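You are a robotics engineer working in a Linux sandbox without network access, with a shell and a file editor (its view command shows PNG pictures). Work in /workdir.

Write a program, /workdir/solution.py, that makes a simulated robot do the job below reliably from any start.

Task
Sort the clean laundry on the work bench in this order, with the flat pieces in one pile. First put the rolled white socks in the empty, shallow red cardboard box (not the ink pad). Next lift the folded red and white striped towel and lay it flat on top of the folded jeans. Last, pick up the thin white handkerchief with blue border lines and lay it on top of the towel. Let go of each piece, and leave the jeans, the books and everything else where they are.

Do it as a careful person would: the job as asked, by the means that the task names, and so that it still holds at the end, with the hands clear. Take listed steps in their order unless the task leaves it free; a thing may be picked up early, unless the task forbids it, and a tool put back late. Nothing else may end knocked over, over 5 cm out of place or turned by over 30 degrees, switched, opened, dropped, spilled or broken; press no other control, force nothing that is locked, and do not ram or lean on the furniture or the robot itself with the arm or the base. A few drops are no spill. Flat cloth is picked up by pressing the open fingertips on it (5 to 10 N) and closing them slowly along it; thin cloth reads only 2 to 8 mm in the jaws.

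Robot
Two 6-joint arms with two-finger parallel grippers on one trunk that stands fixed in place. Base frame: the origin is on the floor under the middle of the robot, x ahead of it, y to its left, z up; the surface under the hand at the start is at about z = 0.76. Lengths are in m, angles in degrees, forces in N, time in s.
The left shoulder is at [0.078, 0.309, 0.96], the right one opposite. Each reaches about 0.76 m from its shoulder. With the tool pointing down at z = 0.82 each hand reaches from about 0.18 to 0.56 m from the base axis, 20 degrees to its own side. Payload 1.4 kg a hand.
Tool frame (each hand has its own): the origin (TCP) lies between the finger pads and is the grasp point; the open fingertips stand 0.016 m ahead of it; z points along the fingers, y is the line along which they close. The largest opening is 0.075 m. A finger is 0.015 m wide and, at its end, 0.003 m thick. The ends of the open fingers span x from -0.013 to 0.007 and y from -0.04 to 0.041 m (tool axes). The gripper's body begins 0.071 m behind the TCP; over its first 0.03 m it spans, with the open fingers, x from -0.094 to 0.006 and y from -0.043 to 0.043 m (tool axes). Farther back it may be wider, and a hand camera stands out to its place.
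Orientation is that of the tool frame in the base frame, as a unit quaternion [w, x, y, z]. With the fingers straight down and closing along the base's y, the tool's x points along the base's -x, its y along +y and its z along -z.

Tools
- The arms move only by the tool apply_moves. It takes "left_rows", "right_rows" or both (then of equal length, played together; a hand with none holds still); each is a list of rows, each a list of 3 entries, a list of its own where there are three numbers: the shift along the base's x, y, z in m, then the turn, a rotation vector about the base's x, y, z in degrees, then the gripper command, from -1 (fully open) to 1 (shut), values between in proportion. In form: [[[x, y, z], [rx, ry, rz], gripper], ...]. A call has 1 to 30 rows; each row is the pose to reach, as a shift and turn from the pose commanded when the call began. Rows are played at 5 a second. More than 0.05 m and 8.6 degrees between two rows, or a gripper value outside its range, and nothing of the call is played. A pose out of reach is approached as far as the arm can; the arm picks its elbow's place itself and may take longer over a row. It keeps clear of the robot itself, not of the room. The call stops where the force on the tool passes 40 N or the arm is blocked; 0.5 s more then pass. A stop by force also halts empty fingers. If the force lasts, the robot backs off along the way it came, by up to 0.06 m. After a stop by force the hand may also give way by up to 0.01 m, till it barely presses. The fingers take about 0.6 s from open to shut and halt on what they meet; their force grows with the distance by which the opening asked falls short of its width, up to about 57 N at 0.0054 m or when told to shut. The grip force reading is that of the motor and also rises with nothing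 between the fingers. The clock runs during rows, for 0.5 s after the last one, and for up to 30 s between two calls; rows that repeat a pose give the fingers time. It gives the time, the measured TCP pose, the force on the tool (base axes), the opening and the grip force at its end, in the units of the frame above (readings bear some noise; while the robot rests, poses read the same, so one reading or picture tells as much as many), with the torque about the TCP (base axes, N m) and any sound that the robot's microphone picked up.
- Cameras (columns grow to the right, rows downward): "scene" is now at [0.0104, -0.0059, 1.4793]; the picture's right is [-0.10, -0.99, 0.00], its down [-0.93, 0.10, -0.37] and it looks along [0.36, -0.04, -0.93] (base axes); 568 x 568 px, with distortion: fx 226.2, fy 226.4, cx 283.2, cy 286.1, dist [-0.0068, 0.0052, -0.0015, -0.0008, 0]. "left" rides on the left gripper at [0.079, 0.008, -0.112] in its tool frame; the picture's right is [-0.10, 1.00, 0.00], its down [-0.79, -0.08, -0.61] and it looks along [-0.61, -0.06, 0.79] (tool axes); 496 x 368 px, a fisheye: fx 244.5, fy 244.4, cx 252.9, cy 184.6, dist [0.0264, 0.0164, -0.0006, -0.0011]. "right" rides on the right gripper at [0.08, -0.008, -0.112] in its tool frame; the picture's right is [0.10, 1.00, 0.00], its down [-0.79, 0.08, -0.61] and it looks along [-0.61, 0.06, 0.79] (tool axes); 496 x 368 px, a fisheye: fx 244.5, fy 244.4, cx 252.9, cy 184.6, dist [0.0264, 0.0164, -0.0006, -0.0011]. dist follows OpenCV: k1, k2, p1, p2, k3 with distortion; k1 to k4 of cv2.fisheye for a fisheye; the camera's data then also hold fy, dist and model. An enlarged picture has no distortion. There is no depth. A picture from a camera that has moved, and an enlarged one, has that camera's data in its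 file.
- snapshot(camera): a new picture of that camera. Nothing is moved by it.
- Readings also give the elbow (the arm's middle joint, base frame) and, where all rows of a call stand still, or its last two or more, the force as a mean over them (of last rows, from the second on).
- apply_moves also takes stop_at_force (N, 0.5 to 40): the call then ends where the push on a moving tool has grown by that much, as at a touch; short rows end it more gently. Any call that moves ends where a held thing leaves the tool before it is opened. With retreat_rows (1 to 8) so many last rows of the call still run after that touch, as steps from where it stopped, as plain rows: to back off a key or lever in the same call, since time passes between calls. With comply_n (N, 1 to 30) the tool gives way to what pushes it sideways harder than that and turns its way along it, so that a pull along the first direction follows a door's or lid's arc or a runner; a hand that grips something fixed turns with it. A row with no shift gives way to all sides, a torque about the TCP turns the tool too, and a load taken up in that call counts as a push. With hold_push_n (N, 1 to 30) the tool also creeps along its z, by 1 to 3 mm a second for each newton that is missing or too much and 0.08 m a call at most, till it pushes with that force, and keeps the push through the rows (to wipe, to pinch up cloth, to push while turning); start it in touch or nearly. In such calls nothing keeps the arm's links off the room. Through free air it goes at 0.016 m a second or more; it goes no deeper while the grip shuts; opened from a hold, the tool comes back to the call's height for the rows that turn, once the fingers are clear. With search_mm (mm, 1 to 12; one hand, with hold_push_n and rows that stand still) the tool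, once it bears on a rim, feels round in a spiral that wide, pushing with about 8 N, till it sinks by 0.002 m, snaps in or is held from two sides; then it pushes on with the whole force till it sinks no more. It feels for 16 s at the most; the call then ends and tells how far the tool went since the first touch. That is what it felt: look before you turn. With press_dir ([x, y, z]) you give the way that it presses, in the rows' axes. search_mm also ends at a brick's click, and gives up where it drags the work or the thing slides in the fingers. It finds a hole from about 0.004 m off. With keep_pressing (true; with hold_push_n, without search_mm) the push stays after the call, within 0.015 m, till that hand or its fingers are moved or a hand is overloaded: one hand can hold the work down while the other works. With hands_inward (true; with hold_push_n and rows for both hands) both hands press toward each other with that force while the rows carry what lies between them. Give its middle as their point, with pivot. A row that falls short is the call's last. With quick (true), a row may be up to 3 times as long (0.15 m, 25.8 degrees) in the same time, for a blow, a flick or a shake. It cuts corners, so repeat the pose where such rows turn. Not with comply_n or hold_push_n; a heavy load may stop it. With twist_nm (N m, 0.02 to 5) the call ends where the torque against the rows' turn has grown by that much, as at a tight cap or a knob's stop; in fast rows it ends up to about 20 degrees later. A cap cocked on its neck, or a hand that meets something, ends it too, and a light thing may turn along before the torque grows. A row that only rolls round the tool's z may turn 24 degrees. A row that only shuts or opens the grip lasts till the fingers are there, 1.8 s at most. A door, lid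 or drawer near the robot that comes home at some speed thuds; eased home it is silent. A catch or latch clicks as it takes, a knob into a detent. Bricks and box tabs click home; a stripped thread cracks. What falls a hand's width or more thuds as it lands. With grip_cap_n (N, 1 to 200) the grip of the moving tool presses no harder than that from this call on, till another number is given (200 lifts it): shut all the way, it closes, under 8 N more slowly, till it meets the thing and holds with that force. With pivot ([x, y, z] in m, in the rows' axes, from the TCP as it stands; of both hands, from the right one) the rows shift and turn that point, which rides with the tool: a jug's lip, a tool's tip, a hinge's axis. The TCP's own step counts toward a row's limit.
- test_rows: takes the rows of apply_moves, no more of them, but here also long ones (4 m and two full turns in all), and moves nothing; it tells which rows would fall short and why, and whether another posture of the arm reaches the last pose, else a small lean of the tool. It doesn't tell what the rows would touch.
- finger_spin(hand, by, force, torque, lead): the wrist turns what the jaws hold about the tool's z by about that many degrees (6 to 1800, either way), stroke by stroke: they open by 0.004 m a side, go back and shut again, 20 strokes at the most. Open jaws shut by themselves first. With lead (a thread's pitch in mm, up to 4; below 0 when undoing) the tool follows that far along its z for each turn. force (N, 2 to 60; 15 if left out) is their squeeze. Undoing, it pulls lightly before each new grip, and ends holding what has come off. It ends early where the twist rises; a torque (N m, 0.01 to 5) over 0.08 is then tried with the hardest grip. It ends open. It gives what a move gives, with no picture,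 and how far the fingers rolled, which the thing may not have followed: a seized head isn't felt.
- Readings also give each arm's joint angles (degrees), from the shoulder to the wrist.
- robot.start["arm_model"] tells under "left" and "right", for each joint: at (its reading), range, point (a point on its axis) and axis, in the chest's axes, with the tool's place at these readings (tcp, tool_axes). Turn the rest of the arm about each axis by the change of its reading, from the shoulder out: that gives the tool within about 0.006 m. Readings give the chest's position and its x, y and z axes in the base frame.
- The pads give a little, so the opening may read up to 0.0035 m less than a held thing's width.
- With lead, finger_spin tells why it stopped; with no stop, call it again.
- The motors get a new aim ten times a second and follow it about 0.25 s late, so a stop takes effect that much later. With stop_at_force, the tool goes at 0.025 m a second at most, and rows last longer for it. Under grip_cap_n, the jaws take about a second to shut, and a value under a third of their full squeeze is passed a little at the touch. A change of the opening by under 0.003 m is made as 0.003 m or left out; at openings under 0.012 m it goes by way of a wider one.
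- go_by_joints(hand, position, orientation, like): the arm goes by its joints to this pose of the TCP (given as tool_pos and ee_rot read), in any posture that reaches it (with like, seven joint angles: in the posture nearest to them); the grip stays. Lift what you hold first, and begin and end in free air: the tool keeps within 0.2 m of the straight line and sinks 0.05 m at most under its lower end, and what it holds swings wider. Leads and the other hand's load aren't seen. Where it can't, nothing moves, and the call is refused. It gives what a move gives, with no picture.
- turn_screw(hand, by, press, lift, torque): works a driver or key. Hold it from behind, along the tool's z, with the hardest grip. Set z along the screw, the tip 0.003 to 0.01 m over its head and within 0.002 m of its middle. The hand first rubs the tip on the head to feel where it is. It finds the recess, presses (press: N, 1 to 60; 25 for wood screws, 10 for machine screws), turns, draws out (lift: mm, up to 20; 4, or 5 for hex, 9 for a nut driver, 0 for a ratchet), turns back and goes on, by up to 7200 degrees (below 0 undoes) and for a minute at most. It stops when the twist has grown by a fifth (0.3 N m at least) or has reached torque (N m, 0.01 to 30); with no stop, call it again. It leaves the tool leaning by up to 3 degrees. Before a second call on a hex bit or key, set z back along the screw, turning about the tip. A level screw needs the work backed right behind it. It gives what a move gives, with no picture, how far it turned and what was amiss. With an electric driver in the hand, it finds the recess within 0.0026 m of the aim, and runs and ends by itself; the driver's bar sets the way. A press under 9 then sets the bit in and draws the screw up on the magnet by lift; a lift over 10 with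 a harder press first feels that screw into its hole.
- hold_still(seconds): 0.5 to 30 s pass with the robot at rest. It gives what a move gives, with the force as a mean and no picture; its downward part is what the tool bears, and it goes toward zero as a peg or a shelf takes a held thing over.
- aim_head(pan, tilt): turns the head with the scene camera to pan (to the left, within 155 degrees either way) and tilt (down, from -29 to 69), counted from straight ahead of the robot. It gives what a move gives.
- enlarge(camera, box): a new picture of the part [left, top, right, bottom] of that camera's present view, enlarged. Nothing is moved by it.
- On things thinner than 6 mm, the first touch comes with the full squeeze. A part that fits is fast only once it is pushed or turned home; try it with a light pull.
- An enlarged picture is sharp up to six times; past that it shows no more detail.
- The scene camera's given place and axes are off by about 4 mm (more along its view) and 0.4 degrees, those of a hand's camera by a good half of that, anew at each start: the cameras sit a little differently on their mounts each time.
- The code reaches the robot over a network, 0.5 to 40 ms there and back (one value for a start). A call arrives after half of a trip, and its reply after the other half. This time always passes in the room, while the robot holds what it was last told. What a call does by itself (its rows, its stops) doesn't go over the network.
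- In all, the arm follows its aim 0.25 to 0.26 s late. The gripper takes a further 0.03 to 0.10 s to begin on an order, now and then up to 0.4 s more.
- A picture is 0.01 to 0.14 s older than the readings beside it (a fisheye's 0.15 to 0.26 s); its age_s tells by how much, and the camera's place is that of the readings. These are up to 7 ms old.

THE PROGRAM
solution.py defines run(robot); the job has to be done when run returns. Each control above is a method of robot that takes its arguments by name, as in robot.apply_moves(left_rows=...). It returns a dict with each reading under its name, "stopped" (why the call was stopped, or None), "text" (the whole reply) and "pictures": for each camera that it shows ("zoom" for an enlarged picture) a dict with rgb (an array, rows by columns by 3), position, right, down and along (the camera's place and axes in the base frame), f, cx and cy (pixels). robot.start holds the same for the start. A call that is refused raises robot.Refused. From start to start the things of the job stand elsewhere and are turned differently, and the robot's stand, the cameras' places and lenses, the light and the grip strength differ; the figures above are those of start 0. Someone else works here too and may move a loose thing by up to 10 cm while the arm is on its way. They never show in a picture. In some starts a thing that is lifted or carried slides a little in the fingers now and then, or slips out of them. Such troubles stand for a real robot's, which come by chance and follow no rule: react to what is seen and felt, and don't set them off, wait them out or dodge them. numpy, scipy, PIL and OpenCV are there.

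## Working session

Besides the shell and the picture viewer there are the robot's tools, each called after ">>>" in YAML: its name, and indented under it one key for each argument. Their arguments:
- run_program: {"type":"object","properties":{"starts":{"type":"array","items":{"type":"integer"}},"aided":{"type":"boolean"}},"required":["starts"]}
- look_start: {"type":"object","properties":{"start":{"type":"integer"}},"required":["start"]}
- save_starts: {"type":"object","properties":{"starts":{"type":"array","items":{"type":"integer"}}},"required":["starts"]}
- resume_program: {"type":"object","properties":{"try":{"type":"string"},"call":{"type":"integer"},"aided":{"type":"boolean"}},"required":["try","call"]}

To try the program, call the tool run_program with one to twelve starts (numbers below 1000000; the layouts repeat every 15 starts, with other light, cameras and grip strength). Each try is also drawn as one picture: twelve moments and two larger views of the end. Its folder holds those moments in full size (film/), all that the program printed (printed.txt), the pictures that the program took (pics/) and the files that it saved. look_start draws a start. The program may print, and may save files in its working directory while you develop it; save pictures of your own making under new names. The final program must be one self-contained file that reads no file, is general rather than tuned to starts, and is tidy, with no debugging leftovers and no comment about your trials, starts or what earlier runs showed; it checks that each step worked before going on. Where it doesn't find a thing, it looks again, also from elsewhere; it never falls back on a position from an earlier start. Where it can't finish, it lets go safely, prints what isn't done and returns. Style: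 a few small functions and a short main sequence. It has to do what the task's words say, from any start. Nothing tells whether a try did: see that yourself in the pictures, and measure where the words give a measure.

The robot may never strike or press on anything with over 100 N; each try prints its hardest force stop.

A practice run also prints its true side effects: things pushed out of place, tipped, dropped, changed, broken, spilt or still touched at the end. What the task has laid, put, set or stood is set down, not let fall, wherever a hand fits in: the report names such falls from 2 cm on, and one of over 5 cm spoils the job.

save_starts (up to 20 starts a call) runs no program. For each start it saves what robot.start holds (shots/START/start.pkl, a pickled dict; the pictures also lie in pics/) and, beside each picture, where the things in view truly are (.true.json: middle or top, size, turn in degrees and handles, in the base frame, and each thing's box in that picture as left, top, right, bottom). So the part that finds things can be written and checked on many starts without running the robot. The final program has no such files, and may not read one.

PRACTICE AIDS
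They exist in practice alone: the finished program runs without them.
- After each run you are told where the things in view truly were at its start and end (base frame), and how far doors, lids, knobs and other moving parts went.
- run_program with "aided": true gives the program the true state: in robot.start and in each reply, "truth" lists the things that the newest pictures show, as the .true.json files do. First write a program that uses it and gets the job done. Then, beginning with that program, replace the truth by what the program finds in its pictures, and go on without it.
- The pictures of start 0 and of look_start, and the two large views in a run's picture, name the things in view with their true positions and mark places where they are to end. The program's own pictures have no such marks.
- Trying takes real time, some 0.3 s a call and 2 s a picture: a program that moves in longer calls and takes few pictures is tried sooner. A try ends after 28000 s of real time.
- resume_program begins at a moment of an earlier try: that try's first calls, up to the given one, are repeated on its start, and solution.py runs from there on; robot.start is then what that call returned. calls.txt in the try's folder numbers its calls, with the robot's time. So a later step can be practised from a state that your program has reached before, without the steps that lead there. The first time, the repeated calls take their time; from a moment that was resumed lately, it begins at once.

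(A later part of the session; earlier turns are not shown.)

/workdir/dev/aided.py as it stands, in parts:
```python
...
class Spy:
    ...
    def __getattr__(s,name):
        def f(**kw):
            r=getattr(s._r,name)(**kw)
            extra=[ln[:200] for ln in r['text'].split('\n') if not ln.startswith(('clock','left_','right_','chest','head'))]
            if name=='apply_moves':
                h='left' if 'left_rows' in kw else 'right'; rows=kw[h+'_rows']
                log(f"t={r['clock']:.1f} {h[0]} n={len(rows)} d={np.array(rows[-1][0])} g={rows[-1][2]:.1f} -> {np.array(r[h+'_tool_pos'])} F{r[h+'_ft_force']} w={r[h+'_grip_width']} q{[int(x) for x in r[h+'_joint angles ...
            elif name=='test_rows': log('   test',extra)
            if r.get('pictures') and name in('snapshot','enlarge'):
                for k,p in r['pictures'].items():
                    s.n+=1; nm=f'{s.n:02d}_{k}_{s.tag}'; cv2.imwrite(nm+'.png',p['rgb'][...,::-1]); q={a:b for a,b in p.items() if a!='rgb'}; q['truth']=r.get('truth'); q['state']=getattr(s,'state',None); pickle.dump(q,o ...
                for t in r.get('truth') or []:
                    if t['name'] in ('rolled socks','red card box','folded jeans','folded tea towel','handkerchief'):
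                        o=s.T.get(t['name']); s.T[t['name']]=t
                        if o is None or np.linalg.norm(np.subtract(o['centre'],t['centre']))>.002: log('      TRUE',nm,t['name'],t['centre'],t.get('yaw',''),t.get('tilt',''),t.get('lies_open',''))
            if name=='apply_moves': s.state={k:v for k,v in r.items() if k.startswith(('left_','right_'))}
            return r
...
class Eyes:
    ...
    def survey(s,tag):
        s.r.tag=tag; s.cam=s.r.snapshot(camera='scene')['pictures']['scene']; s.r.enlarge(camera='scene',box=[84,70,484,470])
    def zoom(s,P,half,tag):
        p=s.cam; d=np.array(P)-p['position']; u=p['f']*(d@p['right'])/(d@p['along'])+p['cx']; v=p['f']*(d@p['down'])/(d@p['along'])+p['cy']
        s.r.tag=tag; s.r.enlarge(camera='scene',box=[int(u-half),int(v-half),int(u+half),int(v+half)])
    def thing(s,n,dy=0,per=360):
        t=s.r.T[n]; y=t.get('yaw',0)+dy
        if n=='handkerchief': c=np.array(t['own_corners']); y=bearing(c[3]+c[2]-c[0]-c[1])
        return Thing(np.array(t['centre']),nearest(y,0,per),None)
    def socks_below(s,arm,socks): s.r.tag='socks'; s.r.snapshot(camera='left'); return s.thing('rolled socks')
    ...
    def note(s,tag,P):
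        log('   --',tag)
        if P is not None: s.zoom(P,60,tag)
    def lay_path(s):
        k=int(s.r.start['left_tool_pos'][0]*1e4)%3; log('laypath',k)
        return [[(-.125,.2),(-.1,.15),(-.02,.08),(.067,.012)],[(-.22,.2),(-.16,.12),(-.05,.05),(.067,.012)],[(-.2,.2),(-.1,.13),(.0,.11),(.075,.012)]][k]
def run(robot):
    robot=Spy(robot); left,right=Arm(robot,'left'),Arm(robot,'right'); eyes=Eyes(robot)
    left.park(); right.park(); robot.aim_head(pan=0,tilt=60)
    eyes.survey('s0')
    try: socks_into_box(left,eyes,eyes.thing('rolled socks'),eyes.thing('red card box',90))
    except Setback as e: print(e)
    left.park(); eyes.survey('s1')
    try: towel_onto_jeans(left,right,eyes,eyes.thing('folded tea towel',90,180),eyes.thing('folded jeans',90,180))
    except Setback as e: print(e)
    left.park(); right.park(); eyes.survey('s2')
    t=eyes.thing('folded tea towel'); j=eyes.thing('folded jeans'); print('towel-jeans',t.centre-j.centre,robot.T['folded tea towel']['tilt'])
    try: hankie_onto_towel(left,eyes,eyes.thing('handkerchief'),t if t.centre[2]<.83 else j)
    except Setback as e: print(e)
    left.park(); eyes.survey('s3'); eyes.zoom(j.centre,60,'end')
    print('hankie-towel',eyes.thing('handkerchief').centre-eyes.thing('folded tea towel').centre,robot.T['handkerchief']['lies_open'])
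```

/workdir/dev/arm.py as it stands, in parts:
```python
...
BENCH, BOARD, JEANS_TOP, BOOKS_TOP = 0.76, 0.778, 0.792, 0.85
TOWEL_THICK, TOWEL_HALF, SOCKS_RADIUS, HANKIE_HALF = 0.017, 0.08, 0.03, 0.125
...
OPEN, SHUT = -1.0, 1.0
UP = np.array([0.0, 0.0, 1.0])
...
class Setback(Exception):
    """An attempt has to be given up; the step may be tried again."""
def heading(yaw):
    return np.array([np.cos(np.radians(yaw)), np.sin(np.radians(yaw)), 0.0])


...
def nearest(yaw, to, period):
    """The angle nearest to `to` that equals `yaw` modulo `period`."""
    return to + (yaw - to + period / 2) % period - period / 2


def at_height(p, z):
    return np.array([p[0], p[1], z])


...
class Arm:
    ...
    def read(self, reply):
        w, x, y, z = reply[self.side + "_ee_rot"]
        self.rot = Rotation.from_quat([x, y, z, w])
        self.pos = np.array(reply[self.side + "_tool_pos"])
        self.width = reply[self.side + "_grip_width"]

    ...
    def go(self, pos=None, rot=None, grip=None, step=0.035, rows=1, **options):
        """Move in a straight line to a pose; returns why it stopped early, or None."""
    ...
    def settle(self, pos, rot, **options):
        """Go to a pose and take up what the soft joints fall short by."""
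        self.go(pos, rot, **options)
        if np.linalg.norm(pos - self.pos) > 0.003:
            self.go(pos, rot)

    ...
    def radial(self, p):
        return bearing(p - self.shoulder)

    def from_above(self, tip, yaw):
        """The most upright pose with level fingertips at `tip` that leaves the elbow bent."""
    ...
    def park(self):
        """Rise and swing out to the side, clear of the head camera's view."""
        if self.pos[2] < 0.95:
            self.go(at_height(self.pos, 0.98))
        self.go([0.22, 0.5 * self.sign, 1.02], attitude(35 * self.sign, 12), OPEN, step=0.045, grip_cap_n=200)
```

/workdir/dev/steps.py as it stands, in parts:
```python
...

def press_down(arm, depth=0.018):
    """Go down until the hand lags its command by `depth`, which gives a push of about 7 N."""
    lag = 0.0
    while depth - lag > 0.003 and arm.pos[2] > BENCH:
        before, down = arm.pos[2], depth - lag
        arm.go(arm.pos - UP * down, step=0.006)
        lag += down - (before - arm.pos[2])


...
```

View /workdir/dev/t.png

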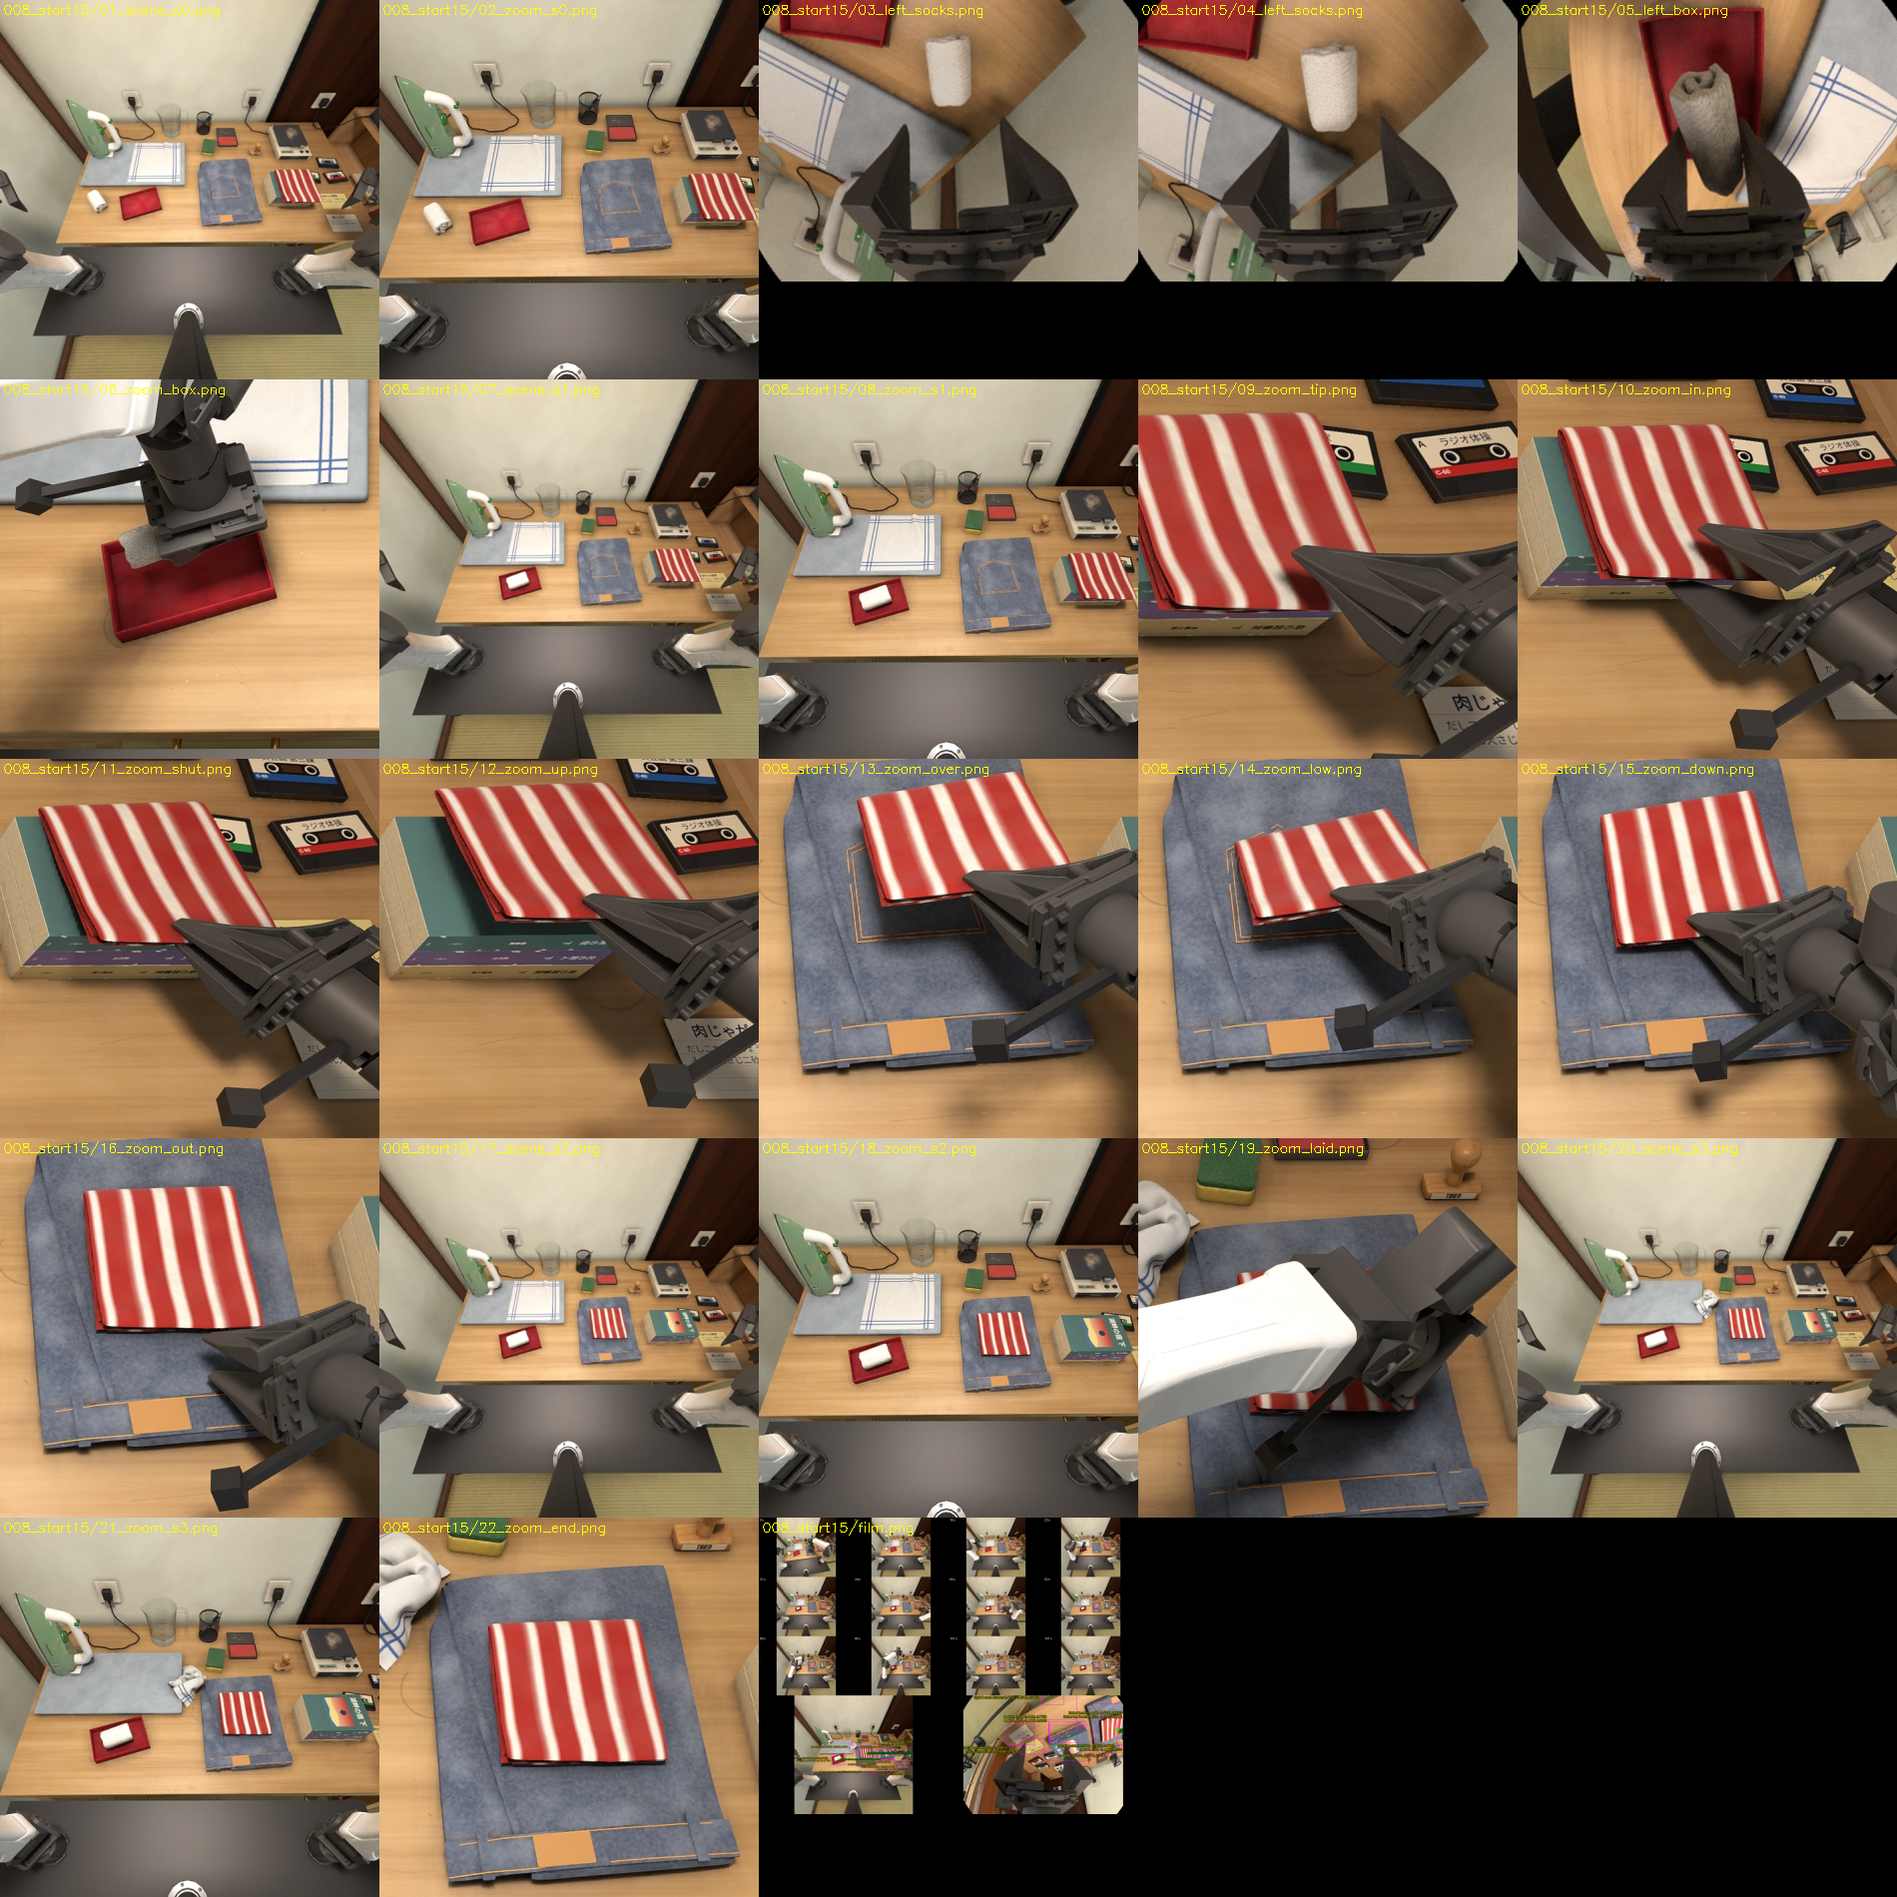

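```bash
cd /workdir/dev; grep -v "joints allow" ../runs/008_start18/log.txt | sed -n '/s1/,$p' | cut -c1-190 | head -60
python3 - <<'E'
s=open('steps.py').read()
i=s.index('def press_down')
s=s[:i]+'''def press_down(arm, depth=0.022):
    """Go down until the hand lags its command by `depth`, which gives a push of about 8 N."""
    lag = 0.0
    while depth - lag > 0.003 and arm.pos[2] > BENCH:
        before, down = arm.pos[2], depth - lag
        arm.go(arm.pos - UP * down, step=0.006)
        lag += down - (before - arm.pos[2])


def hankie_onto_towel(arm, eyes, hankie, towel):
    if hankie.size > 0.85:
        edge = nearest(hankie.yaw, arm.radial(hankie.centre) - 90, 90)
        pinch = hankie.centre + heading(edge) * (HANKIE_HALF - 0.058)
    else:
        edge, pinch = arm.radial(hankie.centre) - 90, hankie.centre
    arm.go(*arm.from_above(pinch + UP * 0.12, edge + 90), OPEN)
    arm.settle(*arm.from_above(pinch + UP * 0.025, edge + 90))
    press_down(arm)
    for _ in range(3):
        if not arm.go(grip=SHUT, rows=10):
            break
    yaw = arm.radial(towel.centre)
    way, top = heading(yaw - 90), at_height(towel.centre, JEANS_TOP + TOWEL_THICK)
    path = [(pinch + UP * 0.08, edge + 90), (pinch + [-0.03, -0.03, 0.22], edge + 90)]
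    path += [(top + way * along + UP * height, yaw) for along, height in eyes.lay_path()]
    for tip, turn in path:
        arm.go(*arm.from_above(tip, turn), step=0.018)
        if arm.width < 0.0006:
            raise Setback("the handkerchief is not in the hand")
    arm.go(grip=OPEN, rows=5)
    arm.go(*arm.from_above(tip + UP * 0.12, yaw), step=0.02)

'''
open('steps.py','w').write(s)
s=open('aided.py').read()
s=s.replace("if not ln.startswith(('clock',","if 'joints allow' not in ln and not ln.startswith(('clock',")
s=s.replace("""s.r.tag=tag; s.cam=s.r.snapshot(camera='scene')['pictures']['scene']; s.r.enlarge(camera='scene',box=[84,70,484,470])""",
"""s.r.tag=tag
        if not hasattr(s,'cam'): s.cam=s.r.snapshot(camera='scene')['pictures']['scene']
        s.zoom([.5,.36,.78],118,tag+'L'); s.zoom([.5,-.36,.78],118,tag+'R')""")
s=s.replace("for t in r.get('truth') or []:","for t in r.get('truth') or []:\n                    if t['name']=='red box': t=dict(t,centre=t['top'])")
s=s.replace("'red card box'","'red box'")
s=s.replace("nearest(y,0,per),None)","nearest(y,0,per),t.get('lies_open'))")
s=s.replace("if P is not None: s.zoom(P,60,tag)","if tag in ('in','up','down'): s.zoom(P,60,tag)")
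i=s.index("    try: hankie_onto")
s=s[:i]+'''    for k in range(3):
        try: hankie_onto_towel(left,eyes,eyes.thing('handkerchief'),t if t.centre[2]<.83 else j); k=9
        except Setback as e: print(e)
        left.park(); eyes.survey(f's3{k}')
        if k==9: break
    print('hankie-towel',eyes.thing('handkerchief').centre-eyes.thing('folded tea towel').centre,robot.T['handkerchief']['lies_open'],'path',int(robot.start['left_tool_pos'][0]*1e4)%3)
'''
open('aided.py','w').write(s)
E
cat arm.py steps.py aided.py > ../solution.py
```

```text
      TRUE 07_scene_s1 rolled socks [0.365, 0.282, 0.794] -85.0 0 
      TRUE 07_scene_s1 red card box [0.365, 0.279, 0.773] 5.0 0 
t=38.8 l n=19 d=[ 0.2   -0.448 -0.024] g=-1.0 -> [0.417 0.054 0.997] F[-4.5, 5.3, -1.7] w=0.0745 q[35, -5, 0, 131, -9, 81, -47] 
t=41.3 l n=10 d=[-0.085 -0.29  -0.095] g=1.0 -> [ 0.335 -0.236  0.91 ] F[-2.1, 5.1, 0.0] w=0.0 q[61, 41, 0, 110, -46, 71, -95] 
t=42.2 l n=1 d=[-0.003  0.    -0.008] g=1.0 -> [ 0.333 -0.237  0.901] F[1.9, 0.6, -0.5] w=0.0 q[62, 42, 0, 110, -46, 71, -95] 
t=43.4 l n=3 d=[-0.012  0.07   0.001] g=1.0 -> [ 0.319 -0.17   0.894] F[1.5, -4.8, -3.2] w=0.0 q[59, 34, 0, 127, -55, 68, -96] 
t=44.7 l n=4 d=[ 0.002  0.003 -0.032] g=-0.8 -> [ 0.322 -0.167  0.871] F[-1.1, 0.3, 3.9] w=0.0678 q[58, 40, 0, 128, -63, 68, -95] 
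t=45.4 l n=1 d=[-0.001  0.    -0.009] g=-0.8 -> [ 0.32  -0.166  0.862] F[-0.7, 0.6, 2.4] w=0.0678 q[58, 42, 0, 128, -64, 68, -96] 
t=47.0 l n=5 d=[ 0.012 -0.07   0.001] g=-0.8 -> [ 0.334 -0.234  0.868] F[-1.1, 4.8, 2.2] w=0.0678 q[61, 48, 0, 110, -53, 71, -95] 
t=47.7 l n=1 d=[-0.002 -0.001 -0.005] g=-0.8 -> [ 0.333 -0.236  0.861] F[-1.2, 4.7, 1.1] w=0.0678 q[62, 49, 0, 109, -52, 72, -95] 
   -- in
t=55.6 l n=6 d=[0. 0. 0.] g=1.0 -> [ 0.334 -0.24   0.873] F[-1.0, 2.8, 1.3] w=0.0101 q[62, 49, 0, 109, -55, 72, -94] 
   -- shut
      TRUE 11_zoom_shut folded tea towel [0.404, -0.291, 0.869] -89.0 10 
t=57.2 l n=5 d=[0.   0.   0.06] g=1.0 -> [ 0.332 -0.234  0.898] F[2.1, -1.5, -3.3] w=0.0098 q[62, 41, 0, 109, -42, 72, -95] 
   -- up
      TRUE 12_zoom_up folded tea towel [0.401, -0.286, 0.884] -89.0 16 
   test ["left hand would fall short: row 4 (row 4: the arm would meet the robot's body; short by 0.047 m and 0.0 degrees; no clear posture reaches the last pose from here; it does with the 
   test ["left hand would fall short: row 2, 3, 4 (row 2: the arm would meet the robot's body; short by 0.028 m and 0.0 degrees; no clear posture reaches the last pose from here; it does wit
   test ["left hand would fall short: row 2, 3, 4 (row 2: the arm would meet the robot's body; short by 0.034 m and 0.0 degrees; no clear posture reaches the last pose from here; it does wit
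   test ["left hand would fall short: row 2, 3, 4 (row 2: the arm would meet the robot's body; short by 0.034 m and 0.0 degrees; no clear posture reaches the last pose from here; it does wit
   test ["left hand would fall short: row 4 (row 4: the arm would meet the robot's body; short by 0.019 m and 0.0 degrees; no clear posture reaches the last pose from here; it does with the 
   test ["left hand would fall short: row 2, 3, 4 (row 2: the arm would meet the robot's body; short by 0.017 m and 0.0 degrees; no clear posture reaches the last pose from here; it does wit
   test ["left hand would fall short: row 2, 4 (row 2: the arm would meet the robot's body; short by 0.023 m and 0.0 degrees; no clear posture reaches the last pose from here; it does with t
   test ["left hand would fall short: row 2, 4 (row 2: the arm would meet the robot's body; short by 0.023 m and 0.0 degrees; no clear posture reaches the last pose from here; it does with t
   test ['every row is in reach']
   -- plan 0.015 33 -80
t=60.3 l n=11 d=[-0.033  0.261  0.   ] g=1.0 -> [0.297 0.024 0.909] F[0.5, -3.2, -6.0] w=0.0098 q[42, 2, 0, 166, -57, 60, -100] 
   -- over
      TRUE 13_zoom_over folded tea towel [0.37, -0.018, 0.899] -82.0 18 
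t=61.3 l n=2 d=[ 0.002  0.003 -0.007] g=1.0 -> [0.296 0.031 0.897] F[1.4, 0.6, -3.6] w=0.0098 q[43, -6, 0, 158, -23, 63, -108] 
t=62.3 l n=1 d=[ 0.003 -0.004 -0.01 ] g=1.0 -> [0.302 0.024 0.894] F[-0.8, 0.8, -3.3] w=0.0098 q[43, -3, 0, 158, -29, 65, -108] 
   -- low
      TRUE 14_zoom_low folded tea towel [0.376, -0.013, 0.87] -83.0 31 
t=65.1 l n=11 d=[-0.003  0.003 -0.082] g=1.0 -> [0.309 0.017 0.837] F[-0.9, 1.5, 7.0] w=0.0132 q[43, 24, 0, 162, -66, 65, -108] 
   -- down
      TRUE 15_zoom_down folded tea towel [0.384, -0.023, 0.825] -82.0 24 
t=66.9 l n=4 d=[0. 0. 0.] g=0.0 -> [0.302 0.025 0.818] F[-0.2, -1.2, 1.9] w=0.0375 q[43, 25, 0, 162, -62, 64, -108] 
t=69.0 l n=7 d=[-0.014  0.042  0.022] g=0.0 -> [0.286 0.068 0.837] F[0.8, -1.7, -3.7] w=0.0375 q[37, 9, 0, 170, -50, 60, -111] 
   -- out
      TRUE 16_zoom_out folded tea towel [0.385, -0.009, 0.8] -85.0 0 
t=71.8 l n=11 d=[0.    0.    0.163] g=0.0 -> [0.286 0.069 0.998] F[-0.7, 4.3, -2.8] w=0.0375 q[58, -21, 0, 131, 22, 108, -28] 
t=75.7 l n=17 d=[-0.066  0.431  0.022] g=-1.0 -> [0.221 0.497 1.019] F[-1.8, -3.8, -4.0] w=0.0725 q[-50, -4, 0, 99, 74, 86, -15] 
t=76.5 r n=1 d=[ 0.001 -0.003  0.001] g=-1.0 -> [ 0.221 -0.501  1.02 ] F[-1.6, 3.2, -2.7] w=0.075 q[-50, -4, 0, 98, 74, 87, -15] 
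t=79.7 l n=13 d=[ 0.363 -0.224 -0.105] g=-1.0 -> [0.585 0.278 0.921] F[-14.5, 0.4, -3.5] w=0.0725 q[2, 52, 0, 41, 64, 91, 4] 
t=80.9 l n=3 d=[ 0.    -0.005 -0.102] g=-1.0 -> [0.587 0.273 0.818] F[-13.2, -0.1, -0.6] w=0.0725 q[3, 63, 0, 43, 58, 91, 4] 
t=82.2 l n=4 d=[ 0.     0.    -0.018] g=-1.0 -> [0.588 0.273 0.804] F[0.7, -0.1, 1.6] w=0.0725 q[3, 63, 0, 46, 54, 91, 4] 
t=83.4 l n=3 d=[ 0.     0.    -0.014] g=-1.0 -> [0.588 0.272 0.794] F[-0.6, 0.6, 4.6] w=0.0725 q[3, 64, 0, 48, 52, 91, 4] 
t=84.3 l n=2 d=[ 0.    0.   -0.01] g=-1.0 -> [0.588 0.273 0.793] F[3.5, 0.3, 7.4] w=0.0725 q[3, 64, 0, 48, 52, 91, 4] 
t=93.5 l n=10 d=[0. 0. 0.] g=1.0 -> [0.595 0.272 0.793] F[-2.2, -0.2, 4.3] w=0.0017 q[3, 63, 0, 49, 49, 91, 4] 
t=95.2 l n=6 d=[-0.011  0.001  0.081] g=1.0 -> [0.571 0.272 0.841] F[-1.2, -0.9, -2.9] w=0.0017 q[3, 58, 0, 47, 59, 90, 3] 
t=97.5 l n=9 d=[-0.019 -0.029  0.172] g=1.0 -> [0.555 0.242 1.014] F[-7.3, 2.2, -5.6] w=0.0017 q[7, 42, 0, 39, 72, 93, 7] 
laypath 1
t=99.5 l n=7 d=[-0.023 -0.087  0.01 ] g=1.0 -> [0.531 0.157 1.038] F[-6.5, 2.1, -4.8] w=0.0017 q[14, 43, 0, 31, 79, 77, -25] 
t=101.4 l n=7 d=[-0.038 -0.048 -0.093] g=1.0 -> [0.493 0.108 0.949] F[5.4, -1.5, 3.2] w=0.0017 q[23, 48, 0, 41, 77, 85, -19] 
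t=103.6 l n=8 d=[-0.076 -0.079 -0.074] g=1.0 -> [0.419 0.029 0.868] F[4.0, -2.2, 1.3] w=0.0017 q[37, 44, 0, 67, 59, 88, -6] 
t=105.6 l n=7 d=[-0.082 -0.085 -0.031] g=1.0 -> [ 0.337 -0.057  0.841] F[4.0, -3.0, 1.2] w=0.0017 q[51, 44, 0, 73, 51, 91, 8] 
   -- laid
      TRUE 19_zoom_laid handkerchief [0.38, -0.009, 0.813]   0.47
t=107.4 l n=5 d=[0. 0. 0.] g=-1.0 -> [ 0.337 -0.056  0.84 ] F[-0.6, 2.8, -0.3] w=0.0748 q[52, 45, 0, 73, 51, 91, 8] 
```

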